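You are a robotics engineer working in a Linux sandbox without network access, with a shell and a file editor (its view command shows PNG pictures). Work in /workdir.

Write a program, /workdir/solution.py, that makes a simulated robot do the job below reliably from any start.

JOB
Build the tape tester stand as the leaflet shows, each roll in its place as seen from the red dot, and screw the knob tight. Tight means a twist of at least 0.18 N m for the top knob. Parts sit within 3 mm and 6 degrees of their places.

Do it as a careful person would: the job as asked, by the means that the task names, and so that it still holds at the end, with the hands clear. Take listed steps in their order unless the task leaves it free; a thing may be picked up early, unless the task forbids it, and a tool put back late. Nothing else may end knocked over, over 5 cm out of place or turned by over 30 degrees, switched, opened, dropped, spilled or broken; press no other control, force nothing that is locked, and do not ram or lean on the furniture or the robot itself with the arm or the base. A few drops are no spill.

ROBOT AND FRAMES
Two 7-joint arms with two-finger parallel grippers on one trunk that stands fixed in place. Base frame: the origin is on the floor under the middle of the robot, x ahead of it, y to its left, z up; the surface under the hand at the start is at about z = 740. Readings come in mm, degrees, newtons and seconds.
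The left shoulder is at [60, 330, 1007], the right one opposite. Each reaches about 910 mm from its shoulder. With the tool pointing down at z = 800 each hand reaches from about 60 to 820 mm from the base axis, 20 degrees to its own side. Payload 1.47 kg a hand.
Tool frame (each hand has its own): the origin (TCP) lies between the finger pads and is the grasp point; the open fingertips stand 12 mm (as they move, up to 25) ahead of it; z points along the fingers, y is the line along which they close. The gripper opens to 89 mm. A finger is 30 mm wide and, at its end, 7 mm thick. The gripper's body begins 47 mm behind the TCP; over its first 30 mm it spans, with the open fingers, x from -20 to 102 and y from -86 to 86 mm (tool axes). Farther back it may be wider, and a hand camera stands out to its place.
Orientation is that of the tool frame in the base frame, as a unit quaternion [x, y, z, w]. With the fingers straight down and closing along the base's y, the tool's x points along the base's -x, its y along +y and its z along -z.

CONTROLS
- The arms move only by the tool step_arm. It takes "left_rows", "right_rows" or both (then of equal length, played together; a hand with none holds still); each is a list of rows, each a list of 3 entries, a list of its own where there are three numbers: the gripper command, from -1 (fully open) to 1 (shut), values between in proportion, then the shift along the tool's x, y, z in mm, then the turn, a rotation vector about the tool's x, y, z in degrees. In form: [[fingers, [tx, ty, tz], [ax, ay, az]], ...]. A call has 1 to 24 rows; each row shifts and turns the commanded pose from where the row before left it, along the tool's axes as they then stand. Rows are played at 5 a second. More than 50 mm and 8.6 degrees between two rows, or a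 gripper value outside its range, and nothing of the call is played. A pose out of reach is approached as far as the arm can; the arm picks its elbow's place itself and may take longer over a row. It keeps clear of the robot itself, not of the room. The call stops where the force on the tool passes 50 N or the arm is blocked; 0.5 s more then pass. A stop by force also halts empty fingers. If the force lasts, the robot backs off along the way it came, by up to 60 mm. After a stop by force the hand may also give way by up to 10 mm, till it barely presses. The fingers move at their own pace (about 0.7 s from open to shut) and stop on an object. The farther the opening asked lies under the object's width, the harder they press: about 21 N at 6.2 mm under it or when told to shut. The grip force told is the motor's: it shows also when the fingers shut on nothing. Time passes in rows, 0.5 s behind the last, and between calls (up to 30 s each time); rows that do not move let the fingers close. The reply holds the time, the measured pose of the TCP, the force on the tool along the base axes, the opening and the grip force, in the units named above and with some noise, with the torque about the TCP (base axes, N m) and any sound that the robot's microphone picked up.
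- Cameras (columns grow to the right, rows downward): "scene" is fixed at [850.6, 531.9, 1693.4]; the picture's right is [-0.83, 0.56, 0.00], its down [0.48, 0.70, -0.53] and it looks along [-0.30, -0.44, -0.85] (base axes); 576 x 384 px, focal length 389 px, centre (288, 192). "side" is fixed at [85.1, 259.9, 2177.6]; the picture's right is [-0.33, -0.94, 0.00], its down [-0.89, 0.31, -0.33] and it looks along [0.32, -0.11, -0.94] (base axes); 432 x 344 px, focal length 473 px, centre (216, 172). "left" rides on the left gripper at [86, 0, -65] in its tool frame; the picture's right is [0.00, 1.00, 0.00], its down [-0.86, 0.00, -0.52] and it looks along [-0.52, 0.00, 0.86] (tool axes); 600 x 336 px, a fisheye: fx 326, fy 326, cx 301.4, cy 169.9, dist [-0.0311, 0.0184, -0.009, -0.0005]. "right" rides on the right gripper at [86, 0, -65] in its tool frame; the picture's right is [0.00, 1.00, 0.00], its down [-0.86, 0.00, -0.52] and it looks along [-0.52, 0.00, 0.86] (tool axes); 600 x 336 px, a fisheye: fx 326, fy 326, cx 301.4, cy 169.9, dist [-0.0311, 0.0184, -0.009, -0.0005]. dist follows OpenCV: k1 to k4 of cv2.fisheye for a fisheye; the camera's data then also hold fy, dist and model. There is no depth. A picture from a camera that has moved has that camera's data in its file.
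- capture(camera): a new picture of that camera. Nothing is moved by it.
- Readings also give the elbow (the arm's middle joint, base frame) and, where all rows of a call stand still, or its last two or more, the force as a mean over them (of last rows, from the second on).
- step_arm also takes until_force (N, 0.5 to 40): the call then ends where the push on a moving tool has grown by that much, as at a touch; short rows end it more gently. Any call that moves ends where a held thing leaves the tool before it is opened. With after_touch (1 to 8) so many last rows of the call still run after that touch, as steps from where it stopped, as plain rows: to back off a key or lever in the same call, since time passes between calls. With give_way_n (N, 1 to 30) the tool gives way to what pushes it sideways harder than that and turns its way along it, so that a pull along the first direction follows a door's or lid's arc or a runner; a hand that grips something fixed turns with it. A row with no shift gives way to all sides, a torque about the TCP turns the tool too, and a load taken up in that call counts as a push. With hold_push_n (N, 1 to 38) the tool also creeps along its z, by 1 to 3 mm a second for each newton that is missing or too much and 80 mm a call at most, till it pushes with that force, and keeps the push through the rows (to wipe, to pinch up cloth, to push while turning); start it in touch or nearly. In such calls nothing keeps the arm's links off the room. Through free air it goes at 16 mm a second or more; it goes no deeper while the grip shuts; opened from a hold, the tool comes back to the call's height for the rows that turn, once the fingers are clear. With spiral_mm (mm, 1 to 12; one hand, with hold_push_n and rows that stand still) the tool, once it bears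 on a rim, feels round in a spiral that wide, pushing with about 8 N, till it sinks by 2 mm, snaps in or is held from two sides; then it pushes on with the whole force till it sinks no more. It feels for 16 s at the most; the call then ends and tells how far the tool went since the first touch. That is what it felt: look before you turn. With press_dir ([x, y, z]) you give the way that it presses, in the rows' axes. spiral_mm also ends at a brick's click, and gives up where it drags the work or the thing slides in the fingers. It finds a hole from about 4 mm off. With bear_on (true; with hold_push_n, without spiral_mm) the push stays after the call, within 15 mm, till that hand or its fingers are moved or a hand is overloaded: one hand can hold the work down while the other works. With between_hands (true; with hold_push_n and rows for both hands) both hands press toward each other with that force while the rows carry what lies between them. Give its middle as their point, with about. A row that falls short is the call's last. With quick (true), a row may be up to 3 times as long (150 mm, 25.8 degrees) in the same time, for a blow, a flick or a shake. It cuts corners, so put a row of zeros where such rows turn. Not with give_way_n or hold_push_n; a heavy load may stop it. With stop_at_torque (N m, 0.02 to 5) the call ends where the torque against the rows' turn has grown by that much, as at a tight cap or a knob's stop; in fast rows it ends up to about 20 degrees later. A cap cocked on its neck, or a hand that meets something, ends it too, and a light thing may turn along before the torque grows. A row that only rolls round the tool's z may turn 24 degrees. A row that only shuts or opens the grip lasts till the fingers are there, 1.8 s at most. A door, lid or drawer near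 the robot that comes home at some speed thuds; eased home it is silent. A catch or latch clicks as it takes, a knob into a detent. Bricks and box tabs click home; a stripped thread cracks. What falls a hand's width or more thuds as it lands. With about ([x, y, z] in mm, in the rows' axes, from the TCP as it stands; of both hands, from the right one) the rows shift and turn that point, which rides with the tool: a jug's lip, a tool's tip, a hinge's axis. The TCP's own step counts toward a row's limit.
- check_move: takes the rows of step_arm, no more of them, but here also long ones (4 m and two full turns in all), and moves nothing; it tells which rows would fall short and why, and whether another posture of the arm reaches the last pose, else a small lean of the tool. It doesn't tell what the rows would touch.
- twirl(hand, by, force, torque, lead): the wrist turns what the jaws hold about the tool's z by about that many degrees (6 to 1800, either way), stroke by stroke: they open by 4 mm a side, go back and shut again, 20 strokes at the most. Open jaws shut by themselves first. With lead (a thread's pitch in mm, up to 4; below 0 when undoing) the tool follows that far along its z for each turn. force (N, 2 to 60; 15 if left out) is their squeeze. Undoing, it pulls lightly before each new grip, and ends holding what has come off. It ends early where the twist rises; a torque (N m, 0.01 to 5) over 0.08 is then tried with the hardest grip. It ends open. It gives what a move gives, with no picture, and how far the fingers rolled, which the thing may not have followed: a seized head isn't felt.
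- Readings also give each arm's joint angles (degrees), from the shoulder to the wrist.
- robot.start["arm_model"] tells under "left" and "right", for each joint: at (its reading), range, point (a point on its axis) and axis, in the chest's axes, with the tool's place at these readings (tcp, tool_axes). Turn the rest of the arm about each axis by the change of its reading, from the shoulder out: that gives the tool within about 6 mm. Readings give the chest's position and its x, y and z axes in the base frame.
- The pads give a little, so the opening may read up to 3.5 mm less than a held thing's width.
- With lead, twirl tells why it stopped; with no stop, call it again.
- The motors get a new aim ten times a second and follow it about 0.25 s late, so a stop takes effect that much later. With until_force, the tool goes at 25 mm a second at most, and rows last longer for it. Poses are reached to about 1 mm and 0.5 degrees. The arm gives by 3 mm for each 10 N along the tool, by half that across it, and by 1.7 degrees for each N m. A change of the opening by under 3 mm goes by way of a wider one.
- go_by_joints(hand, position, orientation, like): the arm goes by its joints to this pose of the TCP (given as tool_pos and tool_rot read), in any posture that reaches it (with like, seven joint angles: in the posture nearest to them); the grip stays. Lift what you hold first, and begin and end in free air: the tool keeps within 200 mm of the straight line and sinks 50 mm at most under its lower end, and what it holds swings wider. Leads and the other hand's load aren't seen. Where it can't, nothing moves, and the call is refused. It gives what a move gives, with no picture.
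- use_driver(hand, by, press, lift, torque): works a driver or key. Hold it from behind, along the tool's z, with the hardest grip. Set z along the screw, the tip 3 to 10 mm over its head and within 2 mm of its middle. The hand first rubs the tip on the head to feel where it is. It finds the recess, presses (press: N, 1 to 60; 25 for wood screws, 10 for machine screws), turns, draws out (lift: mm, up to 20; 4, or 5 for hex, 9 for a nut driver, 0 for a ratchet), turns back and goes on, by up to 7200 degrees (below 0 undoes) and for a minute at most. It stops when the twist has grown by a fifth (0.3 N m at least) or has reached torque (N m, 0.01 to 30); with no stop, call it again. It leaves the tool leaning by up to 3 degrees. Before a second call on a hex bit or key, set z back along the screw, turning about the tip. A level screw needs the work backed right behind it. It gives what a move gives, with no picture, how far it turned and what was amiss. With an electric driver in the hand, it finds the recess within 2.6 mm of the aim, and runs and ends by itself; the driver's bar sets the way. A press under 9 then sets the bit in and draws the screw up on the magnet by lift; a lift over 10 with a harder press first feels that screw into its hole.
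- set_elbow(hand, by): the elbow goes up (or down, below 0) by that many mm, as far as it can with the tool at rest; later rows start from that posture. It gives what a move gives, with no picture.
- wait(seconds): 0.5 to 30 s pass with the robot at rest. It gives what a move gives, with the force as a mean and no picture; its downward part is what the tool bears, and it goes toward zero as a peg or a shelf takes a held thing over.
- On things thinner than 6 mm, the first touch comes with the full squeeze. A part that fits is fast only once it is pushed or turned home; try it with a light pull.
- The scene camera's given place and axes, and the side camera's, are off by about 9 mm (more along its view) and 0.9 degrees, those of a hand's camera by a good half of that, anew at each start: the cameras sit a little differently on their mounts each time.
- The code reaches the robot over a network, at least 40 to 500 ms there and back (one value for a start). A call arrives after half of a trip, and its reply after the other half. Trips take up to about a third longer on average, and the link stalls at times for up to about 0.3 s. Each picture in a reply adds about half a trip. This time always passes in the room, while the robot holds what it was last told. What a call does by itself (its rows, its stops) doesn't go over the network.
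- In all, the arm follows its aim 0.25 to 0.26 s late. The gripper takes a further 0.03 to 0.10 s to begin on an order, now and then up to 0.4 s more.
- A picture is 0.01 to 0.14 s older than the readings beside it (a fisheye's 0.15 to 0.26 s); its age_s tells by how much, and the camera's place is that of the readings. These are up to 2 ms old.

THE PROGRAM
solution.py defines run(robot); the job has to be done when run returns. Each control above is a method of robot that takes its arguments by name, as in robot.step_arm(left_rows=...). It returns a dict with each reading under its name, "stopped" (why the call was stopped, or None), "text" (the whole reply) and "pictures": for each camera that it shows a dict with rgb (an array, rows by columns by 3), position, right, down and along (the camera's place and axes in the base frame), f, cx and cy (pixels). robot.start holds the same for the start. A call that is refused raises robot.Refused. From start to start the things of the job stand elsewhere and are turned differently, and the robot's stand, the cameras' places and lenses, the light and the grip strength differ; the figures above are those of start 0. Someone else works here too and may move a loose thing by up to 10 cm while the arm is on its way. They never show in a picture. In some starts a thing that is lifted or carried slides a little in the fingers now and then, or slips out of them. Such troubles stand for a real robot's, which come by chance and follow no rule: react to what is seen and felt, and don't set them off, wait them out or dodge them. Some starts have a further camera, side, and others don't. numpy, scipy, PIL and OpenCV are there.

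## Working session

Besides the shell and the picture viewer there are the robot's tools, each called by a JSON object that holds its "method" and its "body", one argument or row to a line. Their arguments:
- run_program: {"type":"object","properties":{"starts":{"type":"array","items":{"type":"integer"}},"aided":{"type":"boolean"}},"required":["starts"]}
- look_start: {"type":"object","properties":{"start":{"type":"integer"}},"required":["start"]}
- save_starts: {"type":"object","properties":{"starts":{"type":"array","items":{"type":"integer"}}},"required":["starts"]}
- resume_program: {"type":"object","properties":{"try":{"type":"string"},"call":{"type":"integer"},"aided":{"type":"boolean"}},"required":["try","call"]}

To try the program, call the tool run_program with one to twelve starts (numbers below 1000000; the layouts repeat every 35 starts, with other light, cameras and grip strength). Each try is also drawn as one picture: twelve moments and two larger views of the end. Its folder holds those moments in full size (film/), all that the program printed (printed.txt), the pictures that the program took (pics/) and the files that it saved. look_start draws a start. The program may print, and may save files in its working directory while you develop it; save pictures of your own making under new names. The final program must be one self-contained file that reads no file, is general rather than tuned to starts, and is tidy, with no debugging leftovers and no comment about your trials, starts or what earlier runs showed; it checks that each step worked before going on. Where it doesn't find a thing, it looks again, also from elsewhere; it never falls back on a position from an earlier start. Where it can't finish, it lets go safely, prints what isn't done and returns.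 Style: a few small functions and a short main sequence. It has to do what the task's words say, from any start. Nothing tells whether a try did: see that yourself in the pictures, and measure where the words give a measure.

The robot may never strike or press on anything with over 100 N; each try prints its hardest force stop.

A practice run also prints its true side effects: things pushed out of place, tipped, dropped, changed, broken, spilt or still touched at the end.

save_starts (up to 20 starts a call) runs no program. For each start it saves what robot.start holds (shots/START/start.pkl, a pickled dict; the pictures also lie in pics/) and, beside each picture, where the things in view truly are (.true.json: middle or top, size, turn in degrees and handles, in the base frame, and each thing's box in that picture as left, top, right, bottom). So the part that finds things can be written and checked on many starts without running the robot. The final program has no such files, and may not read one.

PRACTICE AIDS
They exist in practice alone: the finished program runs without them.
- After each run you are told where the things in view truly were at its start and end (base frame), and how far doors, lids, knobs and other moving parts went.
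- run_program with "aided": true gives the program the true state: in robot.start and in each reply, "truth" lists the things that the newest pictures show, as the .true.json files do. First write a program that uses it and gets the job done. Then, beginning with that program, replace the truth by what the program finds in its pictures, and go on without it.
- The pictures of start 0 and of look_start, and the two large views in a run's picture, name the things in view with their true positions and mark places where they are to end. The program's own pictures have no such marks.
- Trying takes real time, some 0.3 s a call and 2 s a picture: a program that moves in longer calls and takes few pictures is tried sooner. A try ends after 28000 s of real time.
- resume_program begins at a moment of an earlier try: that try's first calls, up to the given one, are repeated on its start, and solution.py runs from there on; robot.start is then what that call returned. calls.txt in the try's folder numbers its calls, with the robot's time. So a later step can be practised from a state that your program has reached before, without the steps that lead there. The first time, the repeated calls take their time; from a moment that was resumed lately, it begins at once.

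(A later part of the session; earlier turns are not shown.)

```bash
cd /workdir && ls src dev && wc -l src/* && cat src/70_job.py
```

```text
dev:
M008.pkl
ba1.py
ba2.py
base.py
build.sh
col1.py
collect1.py
ed.py
ends.py
explore1.py
explore2.py
explore3.py
explore4.py
fk.py
geo.py
lg.sh
lib0.py
m0left.npy
meas.py
mont.py
resume.sh
st_hold.py
st_ins.py
sumr.sh
t2.py
t3.py
t_cal.py
t_cover.py
t_dim.py
t_fit.py
t_plan.py
t_see.py
t_sight.py
t_stock.py
test_ik.py
v1.py
x005.npy
x007.npy
x_flip.py
x_knob.py
x_one.py
x_probe.py
x_recover.py

src:
10_head.py
20_see.py
30_fit.py
40_world.py
50_plan.py
60_hand.py
70_job.py
80_run.py
90_dev.py
  112 src/10_head.py
  127 src/20_see.py
  173 src/30_fit.py
  307 src/40_world.py
  204 src/50_plan.py
  130 src/60_hand.py
  339 src/70_job.py
   52 src/80_run.py
   54 src/90_dev.py
 1498 total


# ------------------------------------------------------- looking the table over

CELLS = grid([200, -660], [990, 660], TABLE)
# Turn from the arm's direction, lean, height, and the shift ahead and to the left of the post.
CALIBRATION = ((145, -10, CRUISE, 20, 0), (70, 0, CRUISE, 20, 0), (0, 25, 915, -55, 125), (0, 35, 835, -85, 0),
               (0, 25, 915, -55, -125), (-70, 0, CRUISE, 20, 0))


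def survey(hands, round_=0):
    """Pictures of the whole table, by side; each round takes them from somewhat other places."""
    views = {side: [] for side in hands}
    across = {"left": (290, 190, 390)[round_ % 3], "right": (-250, -320, -150)[round_ % 3]}
    for x, lean in ((480, 15), (610, 22), (745, 27)):
        for side in ("left", "right") if round_ % 3 == 2 else ("right", "left"):
            hands[side].jump(np.array([x, across[side], 1105.0, 0, lean]))
        for side, hand in hands.items():
            views[side].append(hand.look())
    return views


def calibrate(hand, world):
    """Find the camera's true mount, and the foot's place, from several views of the foot."""
    foot, views, places = world.stand.decks[0], [], []
    for turn, lean, height, ahead, left in CALIBRATION:
        yaw = bearing(foot[:3] - shoulder(hand.side)) + turn
        pose = shifted(np.r_[foot[:2], height, yaw, lean], 0, ahead, left)
        if height == CRUISE or comfortable(hand.side, pose):
            hand.travel(world, pose)
            views.append(hand.look())
            place, share = fit(views[-1], RIMS[0], foot, freedom(6, 7))
            if share < 0.5:
                raise Trouble("the foot is not where it was")
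            places.append(place)
    yaw = dot_side(views, places)
    places = [fit(view, OUTLINES["foot"], np.r_[place[:5], yaw], freedom(1, 2, 1, 3))[0] for view, place in zip(views, places)]
    mount, foot, misfit = solve_mount(views, places, hand.mount)
    if misfit > 0.3:
        raise Trouble("the views of the foot disagree")
    hand.mount = mount
    world.stand.move_to(foot)


def get_ready(hands, wanted, round_):
    views = survey(hands, round_)
    like = likeness(views["left"] + views["right"], CELLS)
    sureness, leaflet, back = find_leaflet(CELLS, like["edge"])
    feet = peaks(CELLS, like["foot"] * (CELLS[..., 0] < leaflet[0]), 0.55, 200)
    if not feet or sureness < 0.4:
        raise Trouble("the foot or the leaflet is not in sight")
    world = World(Stand([np.r_[feet[0], 0, 0, 0]]), wanted, leaflet=leaflet, back=back)
    try:
        for side in ("right", "left"):
            calibrate(engage(hands, world, side), world)
            for view in views[side]:
                view.set_mount(hands[side].mount)
    except Trouble:
        engage(hands, world, None)
        raise
    take_stock(world, views["left"] + views["right"])
    return world


def take_stock(world, views):
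    suspects = suspects_on(world.stand, views)
    for view, shelf in product(views, world.stand.decks[1:]):
        view.hide(np.vstack([circle(shelf[:3] + h * UP, 69.0, 24) for h in (0, 40)]))
    like = likeness(views, CELLS)
    sureness, leaflet, back = find_leaflet(CELLS, like["edge"])
    if sureness > 0.6:
        world.leaflet, world.back = leaflet, back
    find_fallen(world, views, suspects + find_parts(world, views, CELLS, like))


def look_again(hands, world, round_):
    engage(hands, world, None)
    for hand in hands.values():
        hand.grip(89)
    views = sum(survey(hands, round_).values(), [])
    find_stand(best_views(views, world.stand.decks[-1][:3])[0], world.stand)
    take_stock(world, views)


# ------------------------------------------------------- taking and placing

def sight(hand, world, part, afresh=False):
    """Measure the part; afresh, also find out how it lies."""
    view = hand.look()
    seen, share = measure(view, part)
    if afresh and KINDS[part.kind].rests and (share < 0.6 or part.kind == "knob"):
        seen, share = identify(world, [view], part)
    elif part.kind == "peg" and share < 0.45:
        seen, share = measure(view, part, whole=True)
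    if share < (0.45 if part.kind == "peg" else 0.33):
        raise Trouble(f"the {part.name} is not where it was")
    part.place = seen.place


def pick(hand, world, part, grasp, tip_by):
    """Look at the part from just above and again between the fingers, then shut them on it and lift it.

    Tells whether it lay as thought; if not, it stays where it is."""
    thought, (opening, width) = replace(part), part.openings(grasp[3])
    hand.rise(world)
    hand.grip(opening)
    hand.travel(world, shifted(grasp, 45))
    sight(hand, world, part, afresh=True)
    if attitude(part.place)[:, 2] @ attitude(thought.place)[:, 2] < 0.98:
        return False
    thought, grasp = replace(part), grasp + np.r_[part.spot() - thought.spot(), 0, 0]
    if clearance(hand.side, grasp, hand_balls(opening, width), world.blocks(part)) < -1:
        return False
    hand.creep(shifted(grasp, 40))
    hand.creep(grasp, 5)
    sight(hand, world, part)
    if norm(part.spot() - thought.spot()) > 4 + 3 * bool(part.tilt()):
        raise Trouble(f"the {part.name} has shifted")
    hold = replace(hold_on(part, hand.pose, tip_by), lean=grasp[4] + tip_by)
    hand.grip(0)
    if abs(hand.width - width) > 3 + 2 * bool(part.tilt()):
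        hand.grip(opening)
        raise Trouble(f"the fingers did not get the {part.name}")
    hand.hold = hold
    world.loose.remove(part)
    hand.glide(shifted(hand.aim, 45), 10)
    return True


def check_hold(hand, view):
    """Measure how the part sits in the fingers. Gives how far it has slid."""
    hold, guess = hand.hold, hand.hold.place(hand.pose)
    ahead, left = heading(hand.pose[3]), heading(hand.pose[3] + 90)
    ways = np.array([[*ahead, 0, 0, 0], [*left, 0, 0, 0], [*UP, 0, 0, 0], [0, 0, 0, *-left], [0, 0, 0, *UP]])
    count = 4 + (hold.kind == "shelf")
    firm, slid = (fit(view, OUTLINES[hold.kind], guess, (np.c_[spread] * ways)[:count])
                  for spread in ([0.3, 0.1, 0.6, 0.05, 0.5], [3, 0.3, 4, 6, 1]))
    place, share = slid if firm[1] < min(0.6, slid[1] - 0.15) else firm
    if share < 0.3:
        raise Trouble(f"the {hold.kind} sits askew in the fingers")
    offset = (place[:3] - hand.pose[:3]) @ tool_axes(hand.pose)
    tilt = dot(place[3:6], -left)
    hand.hold = replace(hold, offset=offset, lean=hand.pose[4] - tilt if abs(tilt) > 1.5 else hold.lean, twist=place[5] - hand.pose[3])
    return norm(offset - hold.offset) + abs(hand.hold.lean - hold.lean)


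def let_go(hand):
    width, hand.hold = hand.hold.width, None
    hand.grip(width + 10)
    with suppress(Trouble):
        hand.glide(shifted(hand.aim, 35), 8)


def set_down(hand, world):
    """Stand the part in the hand on a free piece of table."""
    pose = free_spot(world, hand.side, hand.hold)
    hand.travel(world, shifted(pose, 30))
    hand.glide(shifted(pose, -12), 3, until_force=3)
    place = hand.hold.place(hand.pose)
    place[2] = TABLE
    let_go(hand)
    return place


def choose(hands, world, name, index, round_):
    """A way to take a part of that name, and its seat if it can go straight there.

    Whatever has fallen onto the stand is cleared off first. Late rounds pass over the best ways."""
    busy = max(hands, key=lambda side: norm((hands[side].aim - PARKED[side])[:3]))
    strays = [part for part in world.loose if part.on_stand()]
    parts = strays or [part for part in world.loose if part.name == name]
    if not parts:
        raise Trouble(f"no {name} is in sight")
    for seat in [None] if strays else [world.stand.seat(parts[0].kind, index), None]:
        ways = [(*way, part, seat) for part in parts for way in plans(world, part, seat, busy)]
        ways = sorted(ways, key=lambda way: way[0])[:20]
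        ways.sort(key=lambda way: way[0] + tightness(world, way[1], way[2], way[4]))
        if ways:
            return ways[max(round_ - 2, 0) % len(ways)][1:]
    raise Trouble(f"no hand can get at the {parts[0].name}")


def fetch(hands, world, name, index, round_):
    """Take up a part of that name so that it can go to its seat, by way of the table if need be."""
    for _ in range(10):
        side, grasp, tip_by, part, seat = choose(hands, world, name, index, round_)
        hand = engage(hands, world, side)
        if pick(hand, world, part, grasp, tip_by):
            if seat is not None:
                return hand
            world.loose.append(replace(part, place=set_down(hand, world)))
    raise Trouble(f"the {name} can't be taken so that it fits")


def lookout(hand, stand, yaw, lean):
    """A high pose from which the camera sees the stand past whatever the hand holds."""
    deck = stand.decks[-1]
    pose = np.r_[deck[:2], CRUISE, yaw, lean]
    eye = tool_axes(pose) @ [86, 0, -65]
    back = dot(eye, heading(yaw)) - (CRUISE + eye[2] - deck[2] - 20) * np.tan(np.radians(24 - lean))
    aside = 175 if hand.hold and hand.hold.kind == "shelf" else 0
    choices = [shifted(pose, 0, -np.clip(back, -80, 140), s * aside) for s in (1, -1)]
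    return min(choices, key=lambda p: norm(p[:3] - shoulder(hand.side)) + 1000 * (not comfortable(hand.side, p)))


def line_up(hand, world, index):
    """Bring the part to just over its seat, measuring both as it goes. Gives the seat."""
    stand, kind = world.stand, hand.hold.kind
    for _ in range(4):
        yaw = placing_yaw(world, hand.side, hand.hold, stand.seat(kind, index))
        hand.travel(world, lookout(hand, stand, yaw, hand.hold.lean))
        view = hand.look()
        if check_hold(hand, view) + find_stand(view, stand) < 5:
            break
    seat = stand.seat(kind, index)
    if kind == "shelf":
        yaw += wrap(4 * (seat[5] - hand.hold.twist - yaw)) / 4
    if kind == "roll":
        peg, share = fit(view, OUTLINES["peg"], seat - [0, 0, 10, 0, 0, 0], freedom(0.3))
        seat[:2] = peg[:2] if share > 0.5 else seat[:2]
    gap = KINDS[kind].travel + 7
    hand.travel(world, shifted(hand.hold.pose(seat, yaw), gap))
    view = hand.look()
    check_hold(hand, view)
    if kind != "shelf":
        deck, share = fit(view, stand.outline(), stand.decks[-1], freedom(0.4, yaw=0.4))
        if share < 0.2:
            raise Trouble("the stand is not where it was")
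        seat[:2] += (deck - stand.decks[-1])[:2]
    hand.creep(shifted(hand.hold.pose(seat, yaw), gap - 2))
    return seat


def push_home(hand, seat):
    """Lower the part to its seat, feeling round for the way in if it catches. Tells whether it is home."""
    home = hand.hold.pose(seat, 0.0)[2]
    for attempt in range(4):
        if attempt == 2:
            hand.play([hand.aim] * 3, hold_push_n=8, spiral_mm=2.5, press_dir=(-UP @ tool_axes(hand.aim)).tolist())
            hand.aim = hand.pose.copy()
        hand.glide(np.r_[hand.aim[:2], home - 4, hand.aim[3:]], 2, until_force=6)
        if hand.pose[2] - home < 2.5:
            return True
    return False


def insert(hand, world, index):
    kind = hand.hold.kind
    for _ in range(3):
        seat = line_up(hand, world, index)
        if push_home(hand, seat):
            return
        hand.glide(shifted(hand.hold.pose(np.r_[hand.hold.place(hand.pose)[:2], seat[2]], hand.aim[3]), KINDS[kind].travel + 12), 4)
    raise Trouble(f"the {kind} does not go in")


def seat_part(hand, world, index):
    """Put the part in, let go of it, and see that it is there. One that slips over its seat may have dropped in."""
    stand, kind, tier = world.stand, hand.hold.kind, len(world.stand.decks) - 1
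    try:
        insert(hand, world, index)
        guess, least = np.r_[hand.hold.place(hand.pose)[:2], stand.seat(kind, index)[2:]], 0.35
        let_go(hand)
    except Slip:
        guess, least = stand.seat(kind, index), 0.55
        if norm((hand.pose - guess[:5])[:2]) > 55:
            raise
    place, share = fit(hand.look(), OUTLINES[kind], guess, freedom(1, 1, yaw=2 * (kind == "shelf")))
    if share < least or norm((place - guess)[:3]) > 4:
        raise Trouble(f"the {kind} is not seen in its place")
    if kind == "shelf":
        stand.decks.append(place)
    else:
        (stand.pegs if kind == "peg" else stand.rolls)[tier].append(index)


def start_thread(hand, world):
    """Set the knob on the stud and turn it under a light push, till a light pull does not lift it."""
    for _ in range(3):
        seat = line_up(hand, world, 0)
        if hand.hold.lean:
            raise Trouble("the knob sits askew in the fingers")
        hand.glide(hand.hold.pose(seat, hand.aim[3]), 1.5, until_force=2)
        hand.roll(-STROKE, 13, hold_push_n=5, stop_at_torque=0.2)
        hand.play([shifted(hand.aim, 3)])
        if not hand.play([shifted(hand.aim, up) for up in np.arange(0.7, 16, 0.7)], until_force=4):
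            return
        hand.jump(hand.pose * [1, 1, 1, 1, 0])
    raise Trouble("the knob does not take the thread")


def wind_back(hand, knob):
    """Let go of the knob, see where it is, and turn back round that place for a new stroke."""
    hand.hold = None
    hand.grip(KINDS["knob"].width + 13)
    knob.place, share = fit(hand.look(), OUTLINES["knob"], knob.place, freedom(2, 2))
    if share < 0.4:
        raise Trouble("the knob is not on the stud")
    hand.jump(planned_hold("knob", 0.0, 6).pose(knob.place, hand.aim[3]))
    hand.roll(STROKE / 2 - turn_of(hand.side, hand.aim), 23)


def twist(hand, knob, by, step, push, torque):
    """One stroke, pressing with that part of the squeeze so that the stand stays put. Tells whether the torque was reached."""
    hand.grip(0)
    if abs(hand.width - KINDS["knob"].width) > 4:
        raise Trouble("the knob is not between the fingers")
    reached = not hand.roll(-by, step, hold_push_n=push * hand.squeeze, stop_at_torque=torque)
    wind_back(hand, knob)
    return reached


def return_to_knob(hands, world):
    """Bring the nearer hand's open fingers round the knob on the stud."""
    knob = world.stand.knob
    knob.place[:2] = world.stand.decks[-1][:2]
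    hand = engage(hands, world, "left" if knob.place[1] > 0 else "right")
    hold = planned_hold("knob", 0.0, 6)
    hand.travel(world, hold.pose(knob.place, placing_yaw(world, hand.side, hold, knob.place)))
    return hand


def screw_knob(hands, world, round_):
    """Put the knob on the stud, unless it is there already, and screw it tight."""
    stand = world.stand
    if stand.knob is None or any(part.name == "knob" for part in world.loose):
        stand.knob = None
        hand = fetch(hands, world, "knob", 0, round_)
        start_thread(hand, world)
        stand.knob = Part("knob", hand.hold.place(hand.pose), "knob")
    else:
        hand = return_to_knob(hands, world)
    knob, seat = stand.knob, stand.seat("knob", 0)
    wind_back(hand, knob)
    if not any(twist(hand, knob, STROKE, 15, 0.2, 0.15) and twist(hand, knob, 48, 2, 0.32, 0.24) for _ in range(14)):
        raise Trouble("the knob does not get tight")
    twist(hand, knob, 24, 2, 0.32, 0.32)
    if knob.place[2] - seat[2] > 3.5:
        raise Trouble("the knob is not down on the shelf")
```

```bash
cd /workdir && cat src/10_head.py src/80_run.py src/90_dev.py; cat dev/build.sh dev/resume.sh dev/ed.py
```

```text
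"""Build the tape tester stand: pegs, rolls, shelf, pegs, rolls, knob.

Lengths are in mm and angles in degrees, in the base frame. A hand's pose is
[x, y, z, yaw, lean]: the TCP, the direction of the hand's camera side, and how
far the fingers point toward that side. The fingers always close level.
"""
from collections import defaultdict
from contextlib import suppress
from dataclasses import dataclass, field, replace
from functools import partial
from itertools import product

import cv2
import numpy as np
from scipy.ndimage import gaussian_filter1d, map_coordinates
from scipy.optimize import least_squares, linear_sum_assignment
from scipy.spatial.transform import Rotation

TABLE = 740.0
UP = np.array([0.0, 0.0, 1.0])
SIGN = {"left": 1, "right": -1}


class Trouble(Exception):
    """A step did not work out."""


class Refusal(Trouble):
    """The robot refused a call, and nothing moved."""


class Slip(Trouble):
    """A part has left the fingers."""


# ---------------------------------------------------------------- geometry

def wrap(angle):
    return (angle + 180.0) % 360.0 - 180.0


def heading(angle):
    a = np.radians(angle)
    return np.stack([np.cos(a), np.sin(a), np.zeros_like(a)], -1)


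def bearing(v):
    return np.degrees(np.arctan2(v[..., 1], v[..., 0]))


def norm(v):
    return np.linalg.norm(v, axis=-1)


def unit(v):
    return v / (norm(v)[..., None] + 1e-9)


def dot(a, b):
    return (a * b).sum(-1)


def circle(centre, radius, count):
    return centre + radius * heading(np.arange(count) * 360.0 / count)


def tool_axes(pose):
    """The tool's x, y and z as the columns of a matrix, for one pose or many."""
    side, lean = heading(pose[..., 3]), np.radians(pose[..., 4:5])
    x = side * np.cos(lean) + UP * np.sin(lean)
    z = side * np.sin(lean) - UP * np.cos(lean)
    return np.stack([x, np.cross(z, x), z], -1)


def shoulder(side):
    return np.array([60.0, 330.0 * SIGN[side], 1007.0])


def turn_of(side, pose):
    """The hand's yaw as counted from the direction of the arm."""
    return wrap(pose[..., 3] - bearing(pose[..., :3] - shoulder(side)))


def posture(side, pose):
    """Joint angles with the elbow straight up, and whether they are comfortable."""
    upper, fore = 297.7, 351.2
    axes = tool_axes(pose)
    x, z = axes[..., 0], axes[..., 2]
    flange = pose[..., :3] - 247.0 * z - shoulder(side)
    forearm = unit(flange * [1, 1, 0])
    stretched = (abs(turn_of(side, pose)) < 33) & (pose[..., 4] > 40) & (norm(flange) > 480)
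    for _ in range(8):
        offset = np.where(stretched[..., None], flange, forearm)
        offset = unit(offset - dot(offset, z)[..., None] * z)
        wrist = flange - 76.0 * offset
        span, out = norm(wrist), norm(wrist[..., :2])
        rise = np.arctan2(wrist[..., 2], out)
        bend = [np.arccos(np.clip((a * a + span ** 2 - b * b) / (2 * a * span), -1, 1))
                for a, b in ((upper, fore), (fore, upper))]
        pitch = rise - bend[1] - np.radians(12.75)
        level = unit(wrist * [1, 1, 0])
        forearm = level * np.cos(pitch)[..., None] + UP * np.sin(pitch)[..., None]
    across, hinge = np.cross(UP, level), np.cross(offset, z)
    j2 = 79.84 - np.degrees(rise + bend[0])
    j5 = np.degrees(np.arctan2(dot(hinge, np.cross(across, forearm)), dot(hinge, across)))
    j6 = np.degrees(np.arctan2(dot(forearm, offset), dot(forearm, z)))
    j7 = np.degrees(np.arctan2(dot(np.cross(x, offset), z), dot(x, offset)))
    s = SIGN[side]
    joints = np.stack([-s * bearing(wrist), j2, 0 * j2, 90 - j2 - np.degrees(pitch), s * j5, j6, s * j7], -1)
    elbow_y = upper * np.cos(rise + bend[0]) * level[..., 1]
    off_wall = (side == "left") | (elbow_y > np.minimum(-55, wrist[..., 1]))
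    return joints, off_wall & (span < 640) & (out > 190) & (stretched | (abs(j5) < 80) & (j6 > 22)) & (abs(j7) < 166)


# ----------------------------------------------------------------- the job

def tier_steps(tier):
    return [("peg", index) for index in range(4)] + [(name, index) for index, name in enumerate(TIERS[tier])]


STEPS = tier_steps(0) + [("shelf", 0)] + tier_steps(1) + [("knob", 0)]


def persist(action, tries):
    """Run the action, which is told the number of its round, till it works."""
    for round_ in range(tries):
        try:
            return action(round_)
        except Trouble as trouble:
            print(f"Setback: {trouble}.")
    raise Trouble("it did not work out")


def free_hands(hands, world):
    for hand in hands.values():
        if hand.hold:
            set_down(hand, world)


def do_step(hands, world, name, index, round_):
    if round_:
        free_hands(hands, world)
        look_again(hands, world, round_ - 1)
    if name == "knob":
        screw_knob(hands, world, round_)
    else:
        seat_part(fetch(hands, world, name, index, round_), world, index)
    world.wanted.remove(name)


def run(robot):
    hands = {side: Hand(robot, side) for side in SIGN}
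    wanted, world = [name for name, _ in STEPS], None
    try:
        world = persist(partial(get_ready, hands, wanted), 4)
        for name, index in STEPS:
            persist(partial(do_step, hands, world, name, index), 10)
        print("The stand is built and the knob is tight.")
    except Trouble:
        print("Not done:", ", ".join(wanted))
    if world:
        with suppress(Trouble):
            free_hands(hands, world)
            engage(hands, world, None)


# ---- development logging (not part of the final program)
import pickle as _pk, sys as _sys, time as _time, traceback as _tb
np.set_printoptions(suppress=True, precision=2, linewidth=220)
_LOG = open("log.txt", "w"); _V = []; _N = [0]; _ST = {}
def _log(*a): print(*a, file=_LOG, flush=True)
def _wrap(name, show, owner=None):
    f = getattr(owner, name) if owner else globals()[name]
    def g(*a, **k):
        r = f(*a, **k); show(r, *a, **k); return r
    setattr(owner, name, g) if owner else globals().__setitem__(name, g)
_call = Hand.call
def _c(self, control, **a):
    _N[0] += 1; aim = self.aim.copy()
    try: return _call(self, control, **a)
    finally:
        r = self.reply; s = self.side; e = self.pose - aim; e[3] = wrap(e[3]); e *= control != "go_by_joints"
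        o = {k: v for k, v in a.items() if k not in (s + "_rows", "hand", "position", "like", "orientation", "press_dir", "seconds")}
        extra = [l for l in r.get("text", "").split("\n") if l and not l.startswith(("left_", "right_", "chest", "time", "stopped", "truth")) and "joints allow a turn" not in l]
        _log(f"#{_N[0]} {r['time_s']} {s[0]} {control[:4]} {o or ''} at {self.pose.round(1)} e {e[:3].round(1)} w {self.width}/{self.squeeze} F {r[s+'_force']}" + (f" T {r[s+'_torque']}" if control == "twirl" or "stop_at_torque" in a else ""), ("TOUCH" if "changed by as much" in (r["stopped"] or "") else (r["stopped"] or "")[:300]), str(extra)[:400] if extra else "")
Hand.call = _c
def _look(v, hand):
    _N[0] += 1; v.n = len(_V)
    _V.append(dict(pic=v.picture, tcp=v.tcp, mount=hand.mount, grey=hand.grey, side=hand.side, pose=hand.pose, call=_N[0], fits=[], hold=hand.hold and vars(hand.hold)))
_wrap("look", _look, Hand)
def _fit(r, view, outline, guess, free):
    who = _sys._getframe(2).f_code.co_name; who = _sys._getframe(3).f_code.co_name if who in ("measure", "<genexpr>") else who
    _V[view.n]["fits"].append(dict(who=who, outline=outline.astype(np.float32), guess=guess.copy(), free=free, place=r[0].copy(), share=r[1]))
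    if who != "find_parts": _log(f"   fit v{view.n} {who} {r[0].round(1)} d {r[0] - guess} q {r[1]:.2f}")
_wrap("fit", _fit)
_wrap("solve_mount", lambda r, *a: _log("   mount", *r))
_wrap("take_stock", lambda r, w, v: _log("STOCK", w.leaflet, w.back, [(p.name, *p.place[:3].round().astype(int).tolist(), *([round(p.tilt()), round(p.place[5])] if p.tilt() else [])) for p in w.loose]))
_wrap("choose", lambda r, *a: (r[3].tilt() or r[4] is None) and _log("VIA", r[0], r[1].round(), "tip_by", round(r[2]), r[3].name, r[3].spot().round(), round(r[3].tilt())))
_wrap("identify", lambda r, w, v, p: r[0].tilt() and _log("TIPPED", p.name, r[0].spot().round(), round(r[0].tilt()), round(r[0].place[5]), round(r[1], 2)))
_wrap("find_stand", lambda r, *a: r > 3 and _log("MOVED stand", r))
_wrap("check_hold", lambda r, h, v: r > 2 and _log("SLID", r, h.hold))
_ds = do_step
def do_step(hands, world, name, index, round_):
    _log(f"STEP {name} {index} round {round_} call {_N[0]}"); _ST[_N[0]] = _pk.dumps(dict(
        hands={s: {k: (vars(v) if isinstance(v, Hold) else v) for k, v in vars(h).items() if k not in ("robot", "reply")} for s, h in hands.items()},
        stand={**vars(world.stand), "knob": None}, loose=[vars(p) for p in world.loose], world={k: v for k, v in vars(world).items() if k not in ("stand", "loose")}, step=(name, index)))
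    _ds(hands, world, name, index, round_)
_ti = Trouble.__init__
def _t(self, *a): _log("TROUBLE", *a); _ti(self, *a)
Trouble.__init__ = _t
_run = run
def run(robot):
    t = _time.time()
    try: _run(robot)
    except SystemExit: pass
    except BaseException: _log(_tb.format_exc()); print(_tb.format_exc()[-700:])
    _log("END real", round(_time.time() - t), "cpu", round(_time.process_time()))
    _pk.dump(_V, open("views.pkl", "wb")); _pk.dump(_ST, open("states.pkl", "wb"))
#!/bin/bash
# build.sh [dev [extra files]] : concatenates src into solution.py
cd /workdir
cat src/[0-8]*.py > solution.py
if [ "$1" = dev ]; then shift; cat src/90_dev.py "$@" >> solution.py; fi
python -m py_compile solution.py && wc -l solution.py
#!/bin/bash
# resume.sh RUN CALL [extra files]: builds a dev solution.py that goes on from the saved state at that call
cd /workdir
python - "$1" "$2" <<'P'
import sys,glob,pickle,base64
st=pickle.load(open(glob.glob(f'/workdir/runs/{sys.argv[1]}*/states.pkl')[0],'rb'))
call=int(sys.argv[2])
open('/tmp/res.py','w').write(f'''
import base64
_S = _pk.loads(base64.b64decode({base64.b64encode(st[call])!r})); _N[0] = {call}
STEPS = STEPS[len(STEPS) - len(_S["world"]["wanted"]):]
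def get_ready(hands, wanted, round_):
    for s, h in hands.items():
        vars(h).update(_S["hands"][s]); h.hold = h.hold and Hold(**h.hold)
    return World(**{{**_S["world"], "wanted": wanted}}, stand=Stand(**_S["stand"]), loose=[Part(**p) for p in _S["loose"]])
''')
P
shift; shift
dev/build.sh dev /tmp/res.py "$@"
def path(f): return '/workdir/src/'+f.replace('src/','')
def sub(f,a,b):
    f=path(f); s=open(f).read(); assert s.count(a)==1,(f,s.count(a),a); open(f,'w').write(s.replace(a,b))
def cut(f,a,b,new):
    """replace from the start of a up to the start of b (None: the end)"""
    f=path(f); s=open(f).read(); i=s.index(a); j=len(s) if b is None else s.index(b,i+1); open(f,'w').write(s[:i]+new+s[j:])
```

```bash
cd /workdir && cat src/20_see.py src/30_fit.py
```

```text
# ------------------------------------------------------------------ seeing

class View:
    """A hand camera's picture, with the camera's true mount and the table made neutral."""

    def __init__(self, picture, tcp, mount, grey):
        self.picture, self.tcp = picture, tcp
        self.set_mount(mount)
        self.rgb = (picture["rgb"] / grey).astype(np.float32)
        self.hue, self.saturation, value = cv2.split(cv2.cvtColor(self.rgb, cv2.COLOR_RGB2HSV))
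        self.wood = self.tint(27, 62, 0.1) & (self.rgb[..., 0] - self.rgb[..., 2] > 0.22)
        fingers = (value < 0.45) & (self.saturation < 0.35) & (np.arange(len(value))[:, None] > 205)
        self.clear = 1 - cv2.morphologyEx(fingers.astype(np.float32), cv2.MORPH_OPEN, np.ones((7, 7)))

    def set_mount(self, mount):
        """The mount is the lens's offset from the TCP and its small turn, both in the stated axes."""
        axes = stated_axes(self.picture)
        self.eye = self.tcp + mount[:3] @ axes
        self.axes = Rotation.from_rotvec(mount[3:], degrees=True).as_matrix().T @ axes

    def project(self, points):
        q = (points - self.eye) @ self.axes.T
        r = norm(q[..., :2]) + 1e-9
        angle = np.minimum(np.arctan2(r, q[..., 2]), 1.3)
        bent = angle * np.polyval([*self.picture["dist"][::-1], 1], angle * angle)
        return q[..., :2] * (self.picture["f"] * bent / r)[..., None] + [self.picture["cx"], self.picture["cy"]]

    def read(self, image, pixels):
        pixels = pixels.astype(np.float32)
        return cv2.remap(image.astype(np.float32), pixels, None, cv2.INTER_LINEAR, borderValue=0)

    def hide(self, points):
        """Mark what lies behind a thing with these corners as out of sight."""
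        cv2.fillConvexPoly(self.clear, cv2.convexHull(self.project(points).astype(np.int32)), 0)

    def tint(self, low, high, saturation):
        return (self.hue > low) & (self.hue < high) & (self.saturation > saturation)


def stated_axes(picture):
    return np.array([picture[k] for k in ("right", "down", "along")])


def table_grey(picture):
    rgb = picture["rgb"].reshape(-1, 3).astype(float)
    return np.median(rgb[(rgb.min(1) > 60) & (rgb[:, 2] > 0.8 * rgb.max(1))], 0)


CELL = 1.5


def grid(low, high, height):
    x, y = np.meshgrid(np.arange(low[0], high[0], CELL), np.arange(low[1], high[1], CELL), indexing="ij")
    return np.stack([x, y, np.full_like(x, height)], -1).astype(np.float32)


def ring_mean(image, inner, outer):
    steps = np.arange(-int(outer / CELL) - 1, int(outer / CELL) + 2) * CELL
    r = np.hypot(steps[:, None], steps)
    kernel = np.clip((r - inner) / CELL + 0.5, 0, 1) * np.clip((outer - r) / CELL + 0.5, 0, 1)
    return cv2.filter2D(image, -1, kernel / kernel.sum())


def signs_of_things(view, cells):
    """Per kind of thing: how much each table cell looks like its middle, and whether it is in sight."""
    low, middle, high = (view.project(cells + h * UP) for h in (6, 21, 36))
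    wood = view.read(view.wood, middle)
    brown = [view.read(view.tint(10, 28, 0.25), level) for level in (low, middle, high)]
    green = view.read(view.tint(120, 175, 0.12), middle)
    colour = np.log(view.read(view.rgb, middle) + 0.12)
    core, tape, bore, around = (ring_mean(colour, *r) for r in ((13.7, 15.5), (17, 20), (0, 11), (26, 32)))
    blotchy = np.sqrt(abs(ring_mean(colour ** 2, 17, 20) - tape ** 2).sum(2))
    white = core.min(2) - np.maximum(tape.min(2), ring_mean(colour, 10, 12.5).min(2))
    paper = cv2.blur(np.log(view.read(view.rgb.min(2), low) + 0.12), (3, 3))
    clear = view.read(view.clear, middle)
    small, large = ring_mean(clear, 0, 24), ring_mean(clear, 55, 85)
    return {
        "foot": (ring_mean(wood, 64, 75) - ring_mean(wood, 82, 92), large),
        "shelf": (ring_mean(wood, 55, 65) - ring_mean(wood, 71, 77), large),
        "peg": (np.minimum(ring_mean(brown[0], 0, 8), ring_mean(brown[2], 0, 8)) - ring_mean(brown[1], 26, 32), small),
        "knob": (ring_mean(green, 0, 14) - ring_mean(green, 24, 30), small),
        "roll": (2 * np.minimum(norm(tape - bore), norm(tape - around)) - 2 * blotchy + 2 * np.maximum(white, 0), small),
        "tray": (view.read(view.wood, low), small),
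        "edge": (np.clip(cv2.filter2D(paper, -1, np.c_[[-1.0, 0, 0, 0, 0, 0, 1]]) / 0.3, 0, 1), small),
    }


def likeness(views, cells):
    """Blend the signs from all views, the steep ones counting most."""
    total, weights = defaultdict(float), defaultdict(lambda: 1e-3)
    for view in views:
        steep = unit(view.eye - cells)[..., 2] ** 6
        for kind, (score, seen) in signs_of_things(view, cells).items():
            weight = steep * np.clip(seen * 10 - 9, 0, 1)
            total[kind] += weight * score
            weights[kind] += weight
    return {kind: total[kind] / weights[kind] for kind in total}


def peaks(cells, score, least, apart):
    score, found = score.copy(), []
    while score.max() > least:
        found.append(cells.reshape(-1, 3)[score.argmax()].astype(float))
        score[norm(cells - found[-1]) < apart] = 0
    return found


def find_leaflet(cells, edge):
    """The middle of the leaflet's lower edge, and the way that it leans."""
    best = (0, None, None)
    for yaw in np.arange(-15.0, 15.1, 1.0):
        half = 210 * heading(yaw + 90)[1::-1] / CELL
        kernel = cv2.line(np.zeros((81, 285)), *(np.round([142, 40] + s * half).astype(int) for s in (1, -1)), 1)
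        match = cv2.filter2D(edge, -1, kernel / kernel.sum(), borderType=cv2.BORDER_CONSTANT) * (cells[..., 0] > 500)
        if match.max() > best[0]:
            best = match.max(), cells.reshape(-1, 3)[match.argmax()].astype(float), yaw
    return best


def find_trays(cells, wood):
    """The four corners of each tray."""
    solid = cv2.morphologyEx((wood > 0.5).astype(np.uint8), cv2.MORPH_OPEN, np.ones((11, 11)))
    patches = [p for p in cv2.findContours(solid, cv2.RETR_EXTERNAL, cv2.CHAIN_APPROX_SIMPLE)[0]
               if cv2.contourArea(p) * CELL ** 2 > 9000 and max(cv2.minAreaRect(p)[1]) * CELL < 400]
    return [cells[0, 0, :2] + CELL * cv2.boxPoints(cv2.minAreaRect(p))[:, ::-1] for p in patches]


# --------------------------------------------------------------- measuring
# A thing's place is [x, y, z, tilt about x, tilt about y, yaw] of the middle of its
# base. Its outline has a row for each edge point: the point, the outward direction,
# the colour that grows outward (none: any change), the range of viewing slopes
# (outward over upward) from which it shows, and the direction of the edge.

ANY, DARK, PALE = (0, 0, 0), (0.2, 0.4, 0.4), (-0.3, -0.35, -0.35)
WOOD, BROWN, RED, GREEN = (-0.7, 0, 0.7), (-0.6, 0.7, 0.5), (-0.7, 0.7, 0), (0.9, -1.15, 0.25)
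WHOLE, NEAR, FAR = (-np.inf, np.inf), (0.08, np.inf), (-np.inf, 0)


def edge(points, out, along, colour, slopes=WHOLE):
    return np.c_[points, out, np.tile([*colour, *slopes], (len(out), 1)), along]


def loop(height, radius, colour, slopes=WHOLE, centre=0.0):
    out = circle(0.0, 1.0, int(10 + 1.6 * radius))
    return edge(centre + height * UP + radius * out, out, np.cross(UP, out), colour, slopes)


def square(height, width, colour):
    out = np.repeat(circle(0.0, 1.0, 4), 6, 0)
    along = np.tile(np.linspace(-0.35, 0.35, 6), 4)[:, None] * np.cross(UP, out)
    return edge(height * UP + width * (out / 2 + along), out, np.cross(UP, out), colour)


def slot(tier, index):
    """The middle of a hole's mouth, in the frame of the foot (tier 0) or the shelf (tier 1)."""
    rho, height = ((50.8, 24.0), (43.75, 15.0))[tier]
    return rho * heading(45.0 + 90.0 * index) + height * UP


def peg_outline(centre=0.0):
    return np.vstack([loop(36.5, 12.7, BROWN, FAR, centre), loop(38, 11.1, PALE, NEAR, centre)])


RIMS = loop(24, 77.9, WOOD), loop(15, 69.1, WOOD)
RED_DOT = loop(24, 7, RED, WHOLE, 64 * heading(0.0))
THREAD = loop(0, 3, DARK)
BOSS = np.vstack([loop(51, 14.6, ANY), square(51, 12.7, DARK)])


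def deck_outline(tier, pegs=()):
    """The foot or the shelf, with the pegs that are on it."""
    edges = [RIMS[tier], (RED_DOT, BOSS)[tier]]
    for index in range(4):
        mouth = slot(tier, index)
        edges.append(peg_outline(mouth - 10 * UP) if index in pegs else loop(0, 13.4, DARK, WHOLE, mouth))
    return np.vstack(edges)


OUTLINES = {
    "foot": deck_outline(0),
    "shelf": deck_outline(1),
    "peg": peg_outline(),
    "roll": np.vstack([loop(20.2, 13.8, DARK), loop(20.2, 16.2, PALE), loop(20.2, 21.55, ANY), loop(0, 21.5, ANY, NEAR)]),
    "knob": np.vstack([loop(26.1, 12, ANY), loop(20, 15.8, ANY, (-0.6, 0)), loop(9.5, 15.5, ANY, (0.08, 0.6))]),
}


def attitude(place):
    tilt = Rotation.from_rotvec(place[..., 3:6] * [1, 1, 0], degrees=True)
    return (tilt * Rotation.from_rotvec(place[..., 5:6] * UP, degrees=True)).as_matrix()


def placed(points, place):
    return points @ np.swapaxes(attitude(place), -1, -2) + place[..., None, :3]


def in_sight(view, outline, place):
    """The outline's rows that face the camera inside the picture, and their normals there."""
    points, out = placed(outline[:, :3], place), outline[:, 3:6] @ attitude(place).T
    pixels = view.project(points)
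    tangent = view.project(points + outline[:, 11:] @ attitude(place).T) - pixels
    normals = unit(tangent[:, ::-1] * [1, -1])
    normals *= np.sign(dot(normals, view.project(points + out) - pixels))[:, None]
    slope = dot(out, view.eye - points) / ((view.eye - points) @ attitude(place)[:, 2])
    shown = (outline[:, 9] < slope) & (slope < outline[:, 10])
    shown &= ((pixels > 4) & (pixels < np.array(view.rgb.shape[1::-1]) - 5)).all(1)
    return outline[shown], normals[shown]


def contrast(change, outline):
    colour = outline[:, 6:9]
    return np.where(colour.any(1), dot(change, colour), 0.6 * norm(change))


def edges_near(view, outline, place, reach):
    """Look along the outline's normals for edges. Gives the distance to them as a function of the place."""
    outline, normals = in_sight(view, outline, place)
    pixels = view.project(placed(outline[:, :3], place))
    steps = np.arange(-reach - 2, reach + 2.01, 0.25)
    rgb = view.read(view.rgb, pixels + steps[:, None, None] * normals)
    slope = contrast(4 * gaussian_filter1d(rgb, 2.5, axis=0, order=1), outline)[7:-7]
    best, each = slope[1:-1].argmax(0) + 1, np.arange(len(pixels))
    before, peak, after = (slope[best + k, each] for k in (-1, 0, 1))
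    found = (peak >= np.maximum(before, after)) & (peak > 0.008 + 0.02 * rgb.mean((0, 2)))
    shift = steps[7 + best] + 0.125 * (before - after) / np.minimum(before - 2 * peak + after, -1e-9)
    points, normals, edges = outline[found, :3], normals[found], (pixels + shift[:, None] * normals)[found]
    return lambda at: dot(view.project(placed(points, at)) - edges, normals), len(outline)


def sharpness(view, outline, normals, points, width):
    """The mean contrast across the outline, for each set of its points."""
    pixels = view.project(points)
    outer, inner = (np.log(view.read(view.rgb, pixels + s * width * normals) + 0.12) for s in (1, -1))
    return np.clip(contrast(outer - inner, outline), -0.1, 0.35).mean(1)


def rough_fit(view, outline, guess, freedom):
    """Try many places round the guess and keep the one with the most contrast along the outline."""
    outline, normals = in_sight(view, outline, guess)
    random, best = np.random.default_rng(0), guess
    for scale, width in ((1.0, 3.0), (0.4, 2.0), (0.15, 1.5)):
        places = best + scale * random.normal(size=(600, len(freedom))) @ freedom
        best = places[sharpness(view, outline, normals, placed(outline[:, :3], places), width).argmax()]
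    return best


def fit(view, outline, guess, freedom):
    """The place that matches the picture, and the share of the outline that it finds there.

    Each row of freedom is a way in which the place may be off, by about that much."""
    if len(in_sight(view, outline, guess)[0]) < 12:
        return guess, 0.0
    place = rough_fit(view, outline, guess, freedom)
    amounts = np.linalg.lstsq(freedom.T, place - guess, rcond=None)[0]
    slack = np.clip(230 / norm(view.eye - guess[:3]), 1, 1.6)
    for reach in (3.0, 2.0, 1.5):
        if len(in_sight(view, outline, place)[0]) < 12:
            return guess, 0.0
        distance, count = edges_near(view, outline, place, reach * slack)
        amounts = least_squares(lambda u: np.r_[np.arcsinh(distance(guess + u @ freedom) / (0.4 * slack)), u], amounts,
                                loss="soft_l1").x
        place = guess + amounts @ freedom
    return place, (abs(distance(place)) < 0.9 * slack).sum() / count


def freedom(sideways, up=0.0, tilt=0.0, yaw=0.0):
    spread = np.array([sideways, sideways, up, tilt, tilt, yaw])
    return np.diag(spread)[spread > 0]


def dot_side(views, places):
    """The direction of the red dot from the foot's middle."""
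    redness = 0.0
    for view, place in zip(views, places):
        rgb = view.read(view.rgb, view.project(circle(place[:3] + 24 * UP, 64.0, 180)[None]))[0]
        redness += np.log((rgb[:, 0] + 0.1) / (rgb[:, 1] + 0.1))
    return 2.0 * gaussian_filter1d(redness, 2, mode="wrap").argmax()


def hole_phase(view, centre):
    """The shelf's yaw, from the four dark holes."""
    light = view.read(view.rgb[..., 0], view.project(circle(centre + 15 * UP, 43.75, 180)[None]))[0]
    return -np.degrees(np.angle(np.fft.rfft(light)[4])) / 4


def solve_mount(views, places, mount):
    """The camera's mount and the foot's place that agree best with all the views."""
    distances = [edges_near(view, OUTLINES["foot"], place, 1.5)[0] for view, place in zip(views, places)]

    def misfit(unknown):
        for view in views:
            view.set_mount(unknown[:6])
        place = np.array([*unknown[6:8], TABLE, 0, 0, unknown[8]])
        return np.concatenate([distance(place) for distance in distances] + [(unknown[:6] - mount) / [20, 20, 20, 2, 2, 2]])

    start = least_squares(misfit, np.r_[mount, places[0][[0, 1, 5]]]).x
    best = least_squares(misfit, start, loss="cauchy", f_scale=0.3)
    return best.x[:6], np.array([*best.x[6:8], TABLE, 0, 0, best.x[8]]), np.median(abs(misfit(best.x)))
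```

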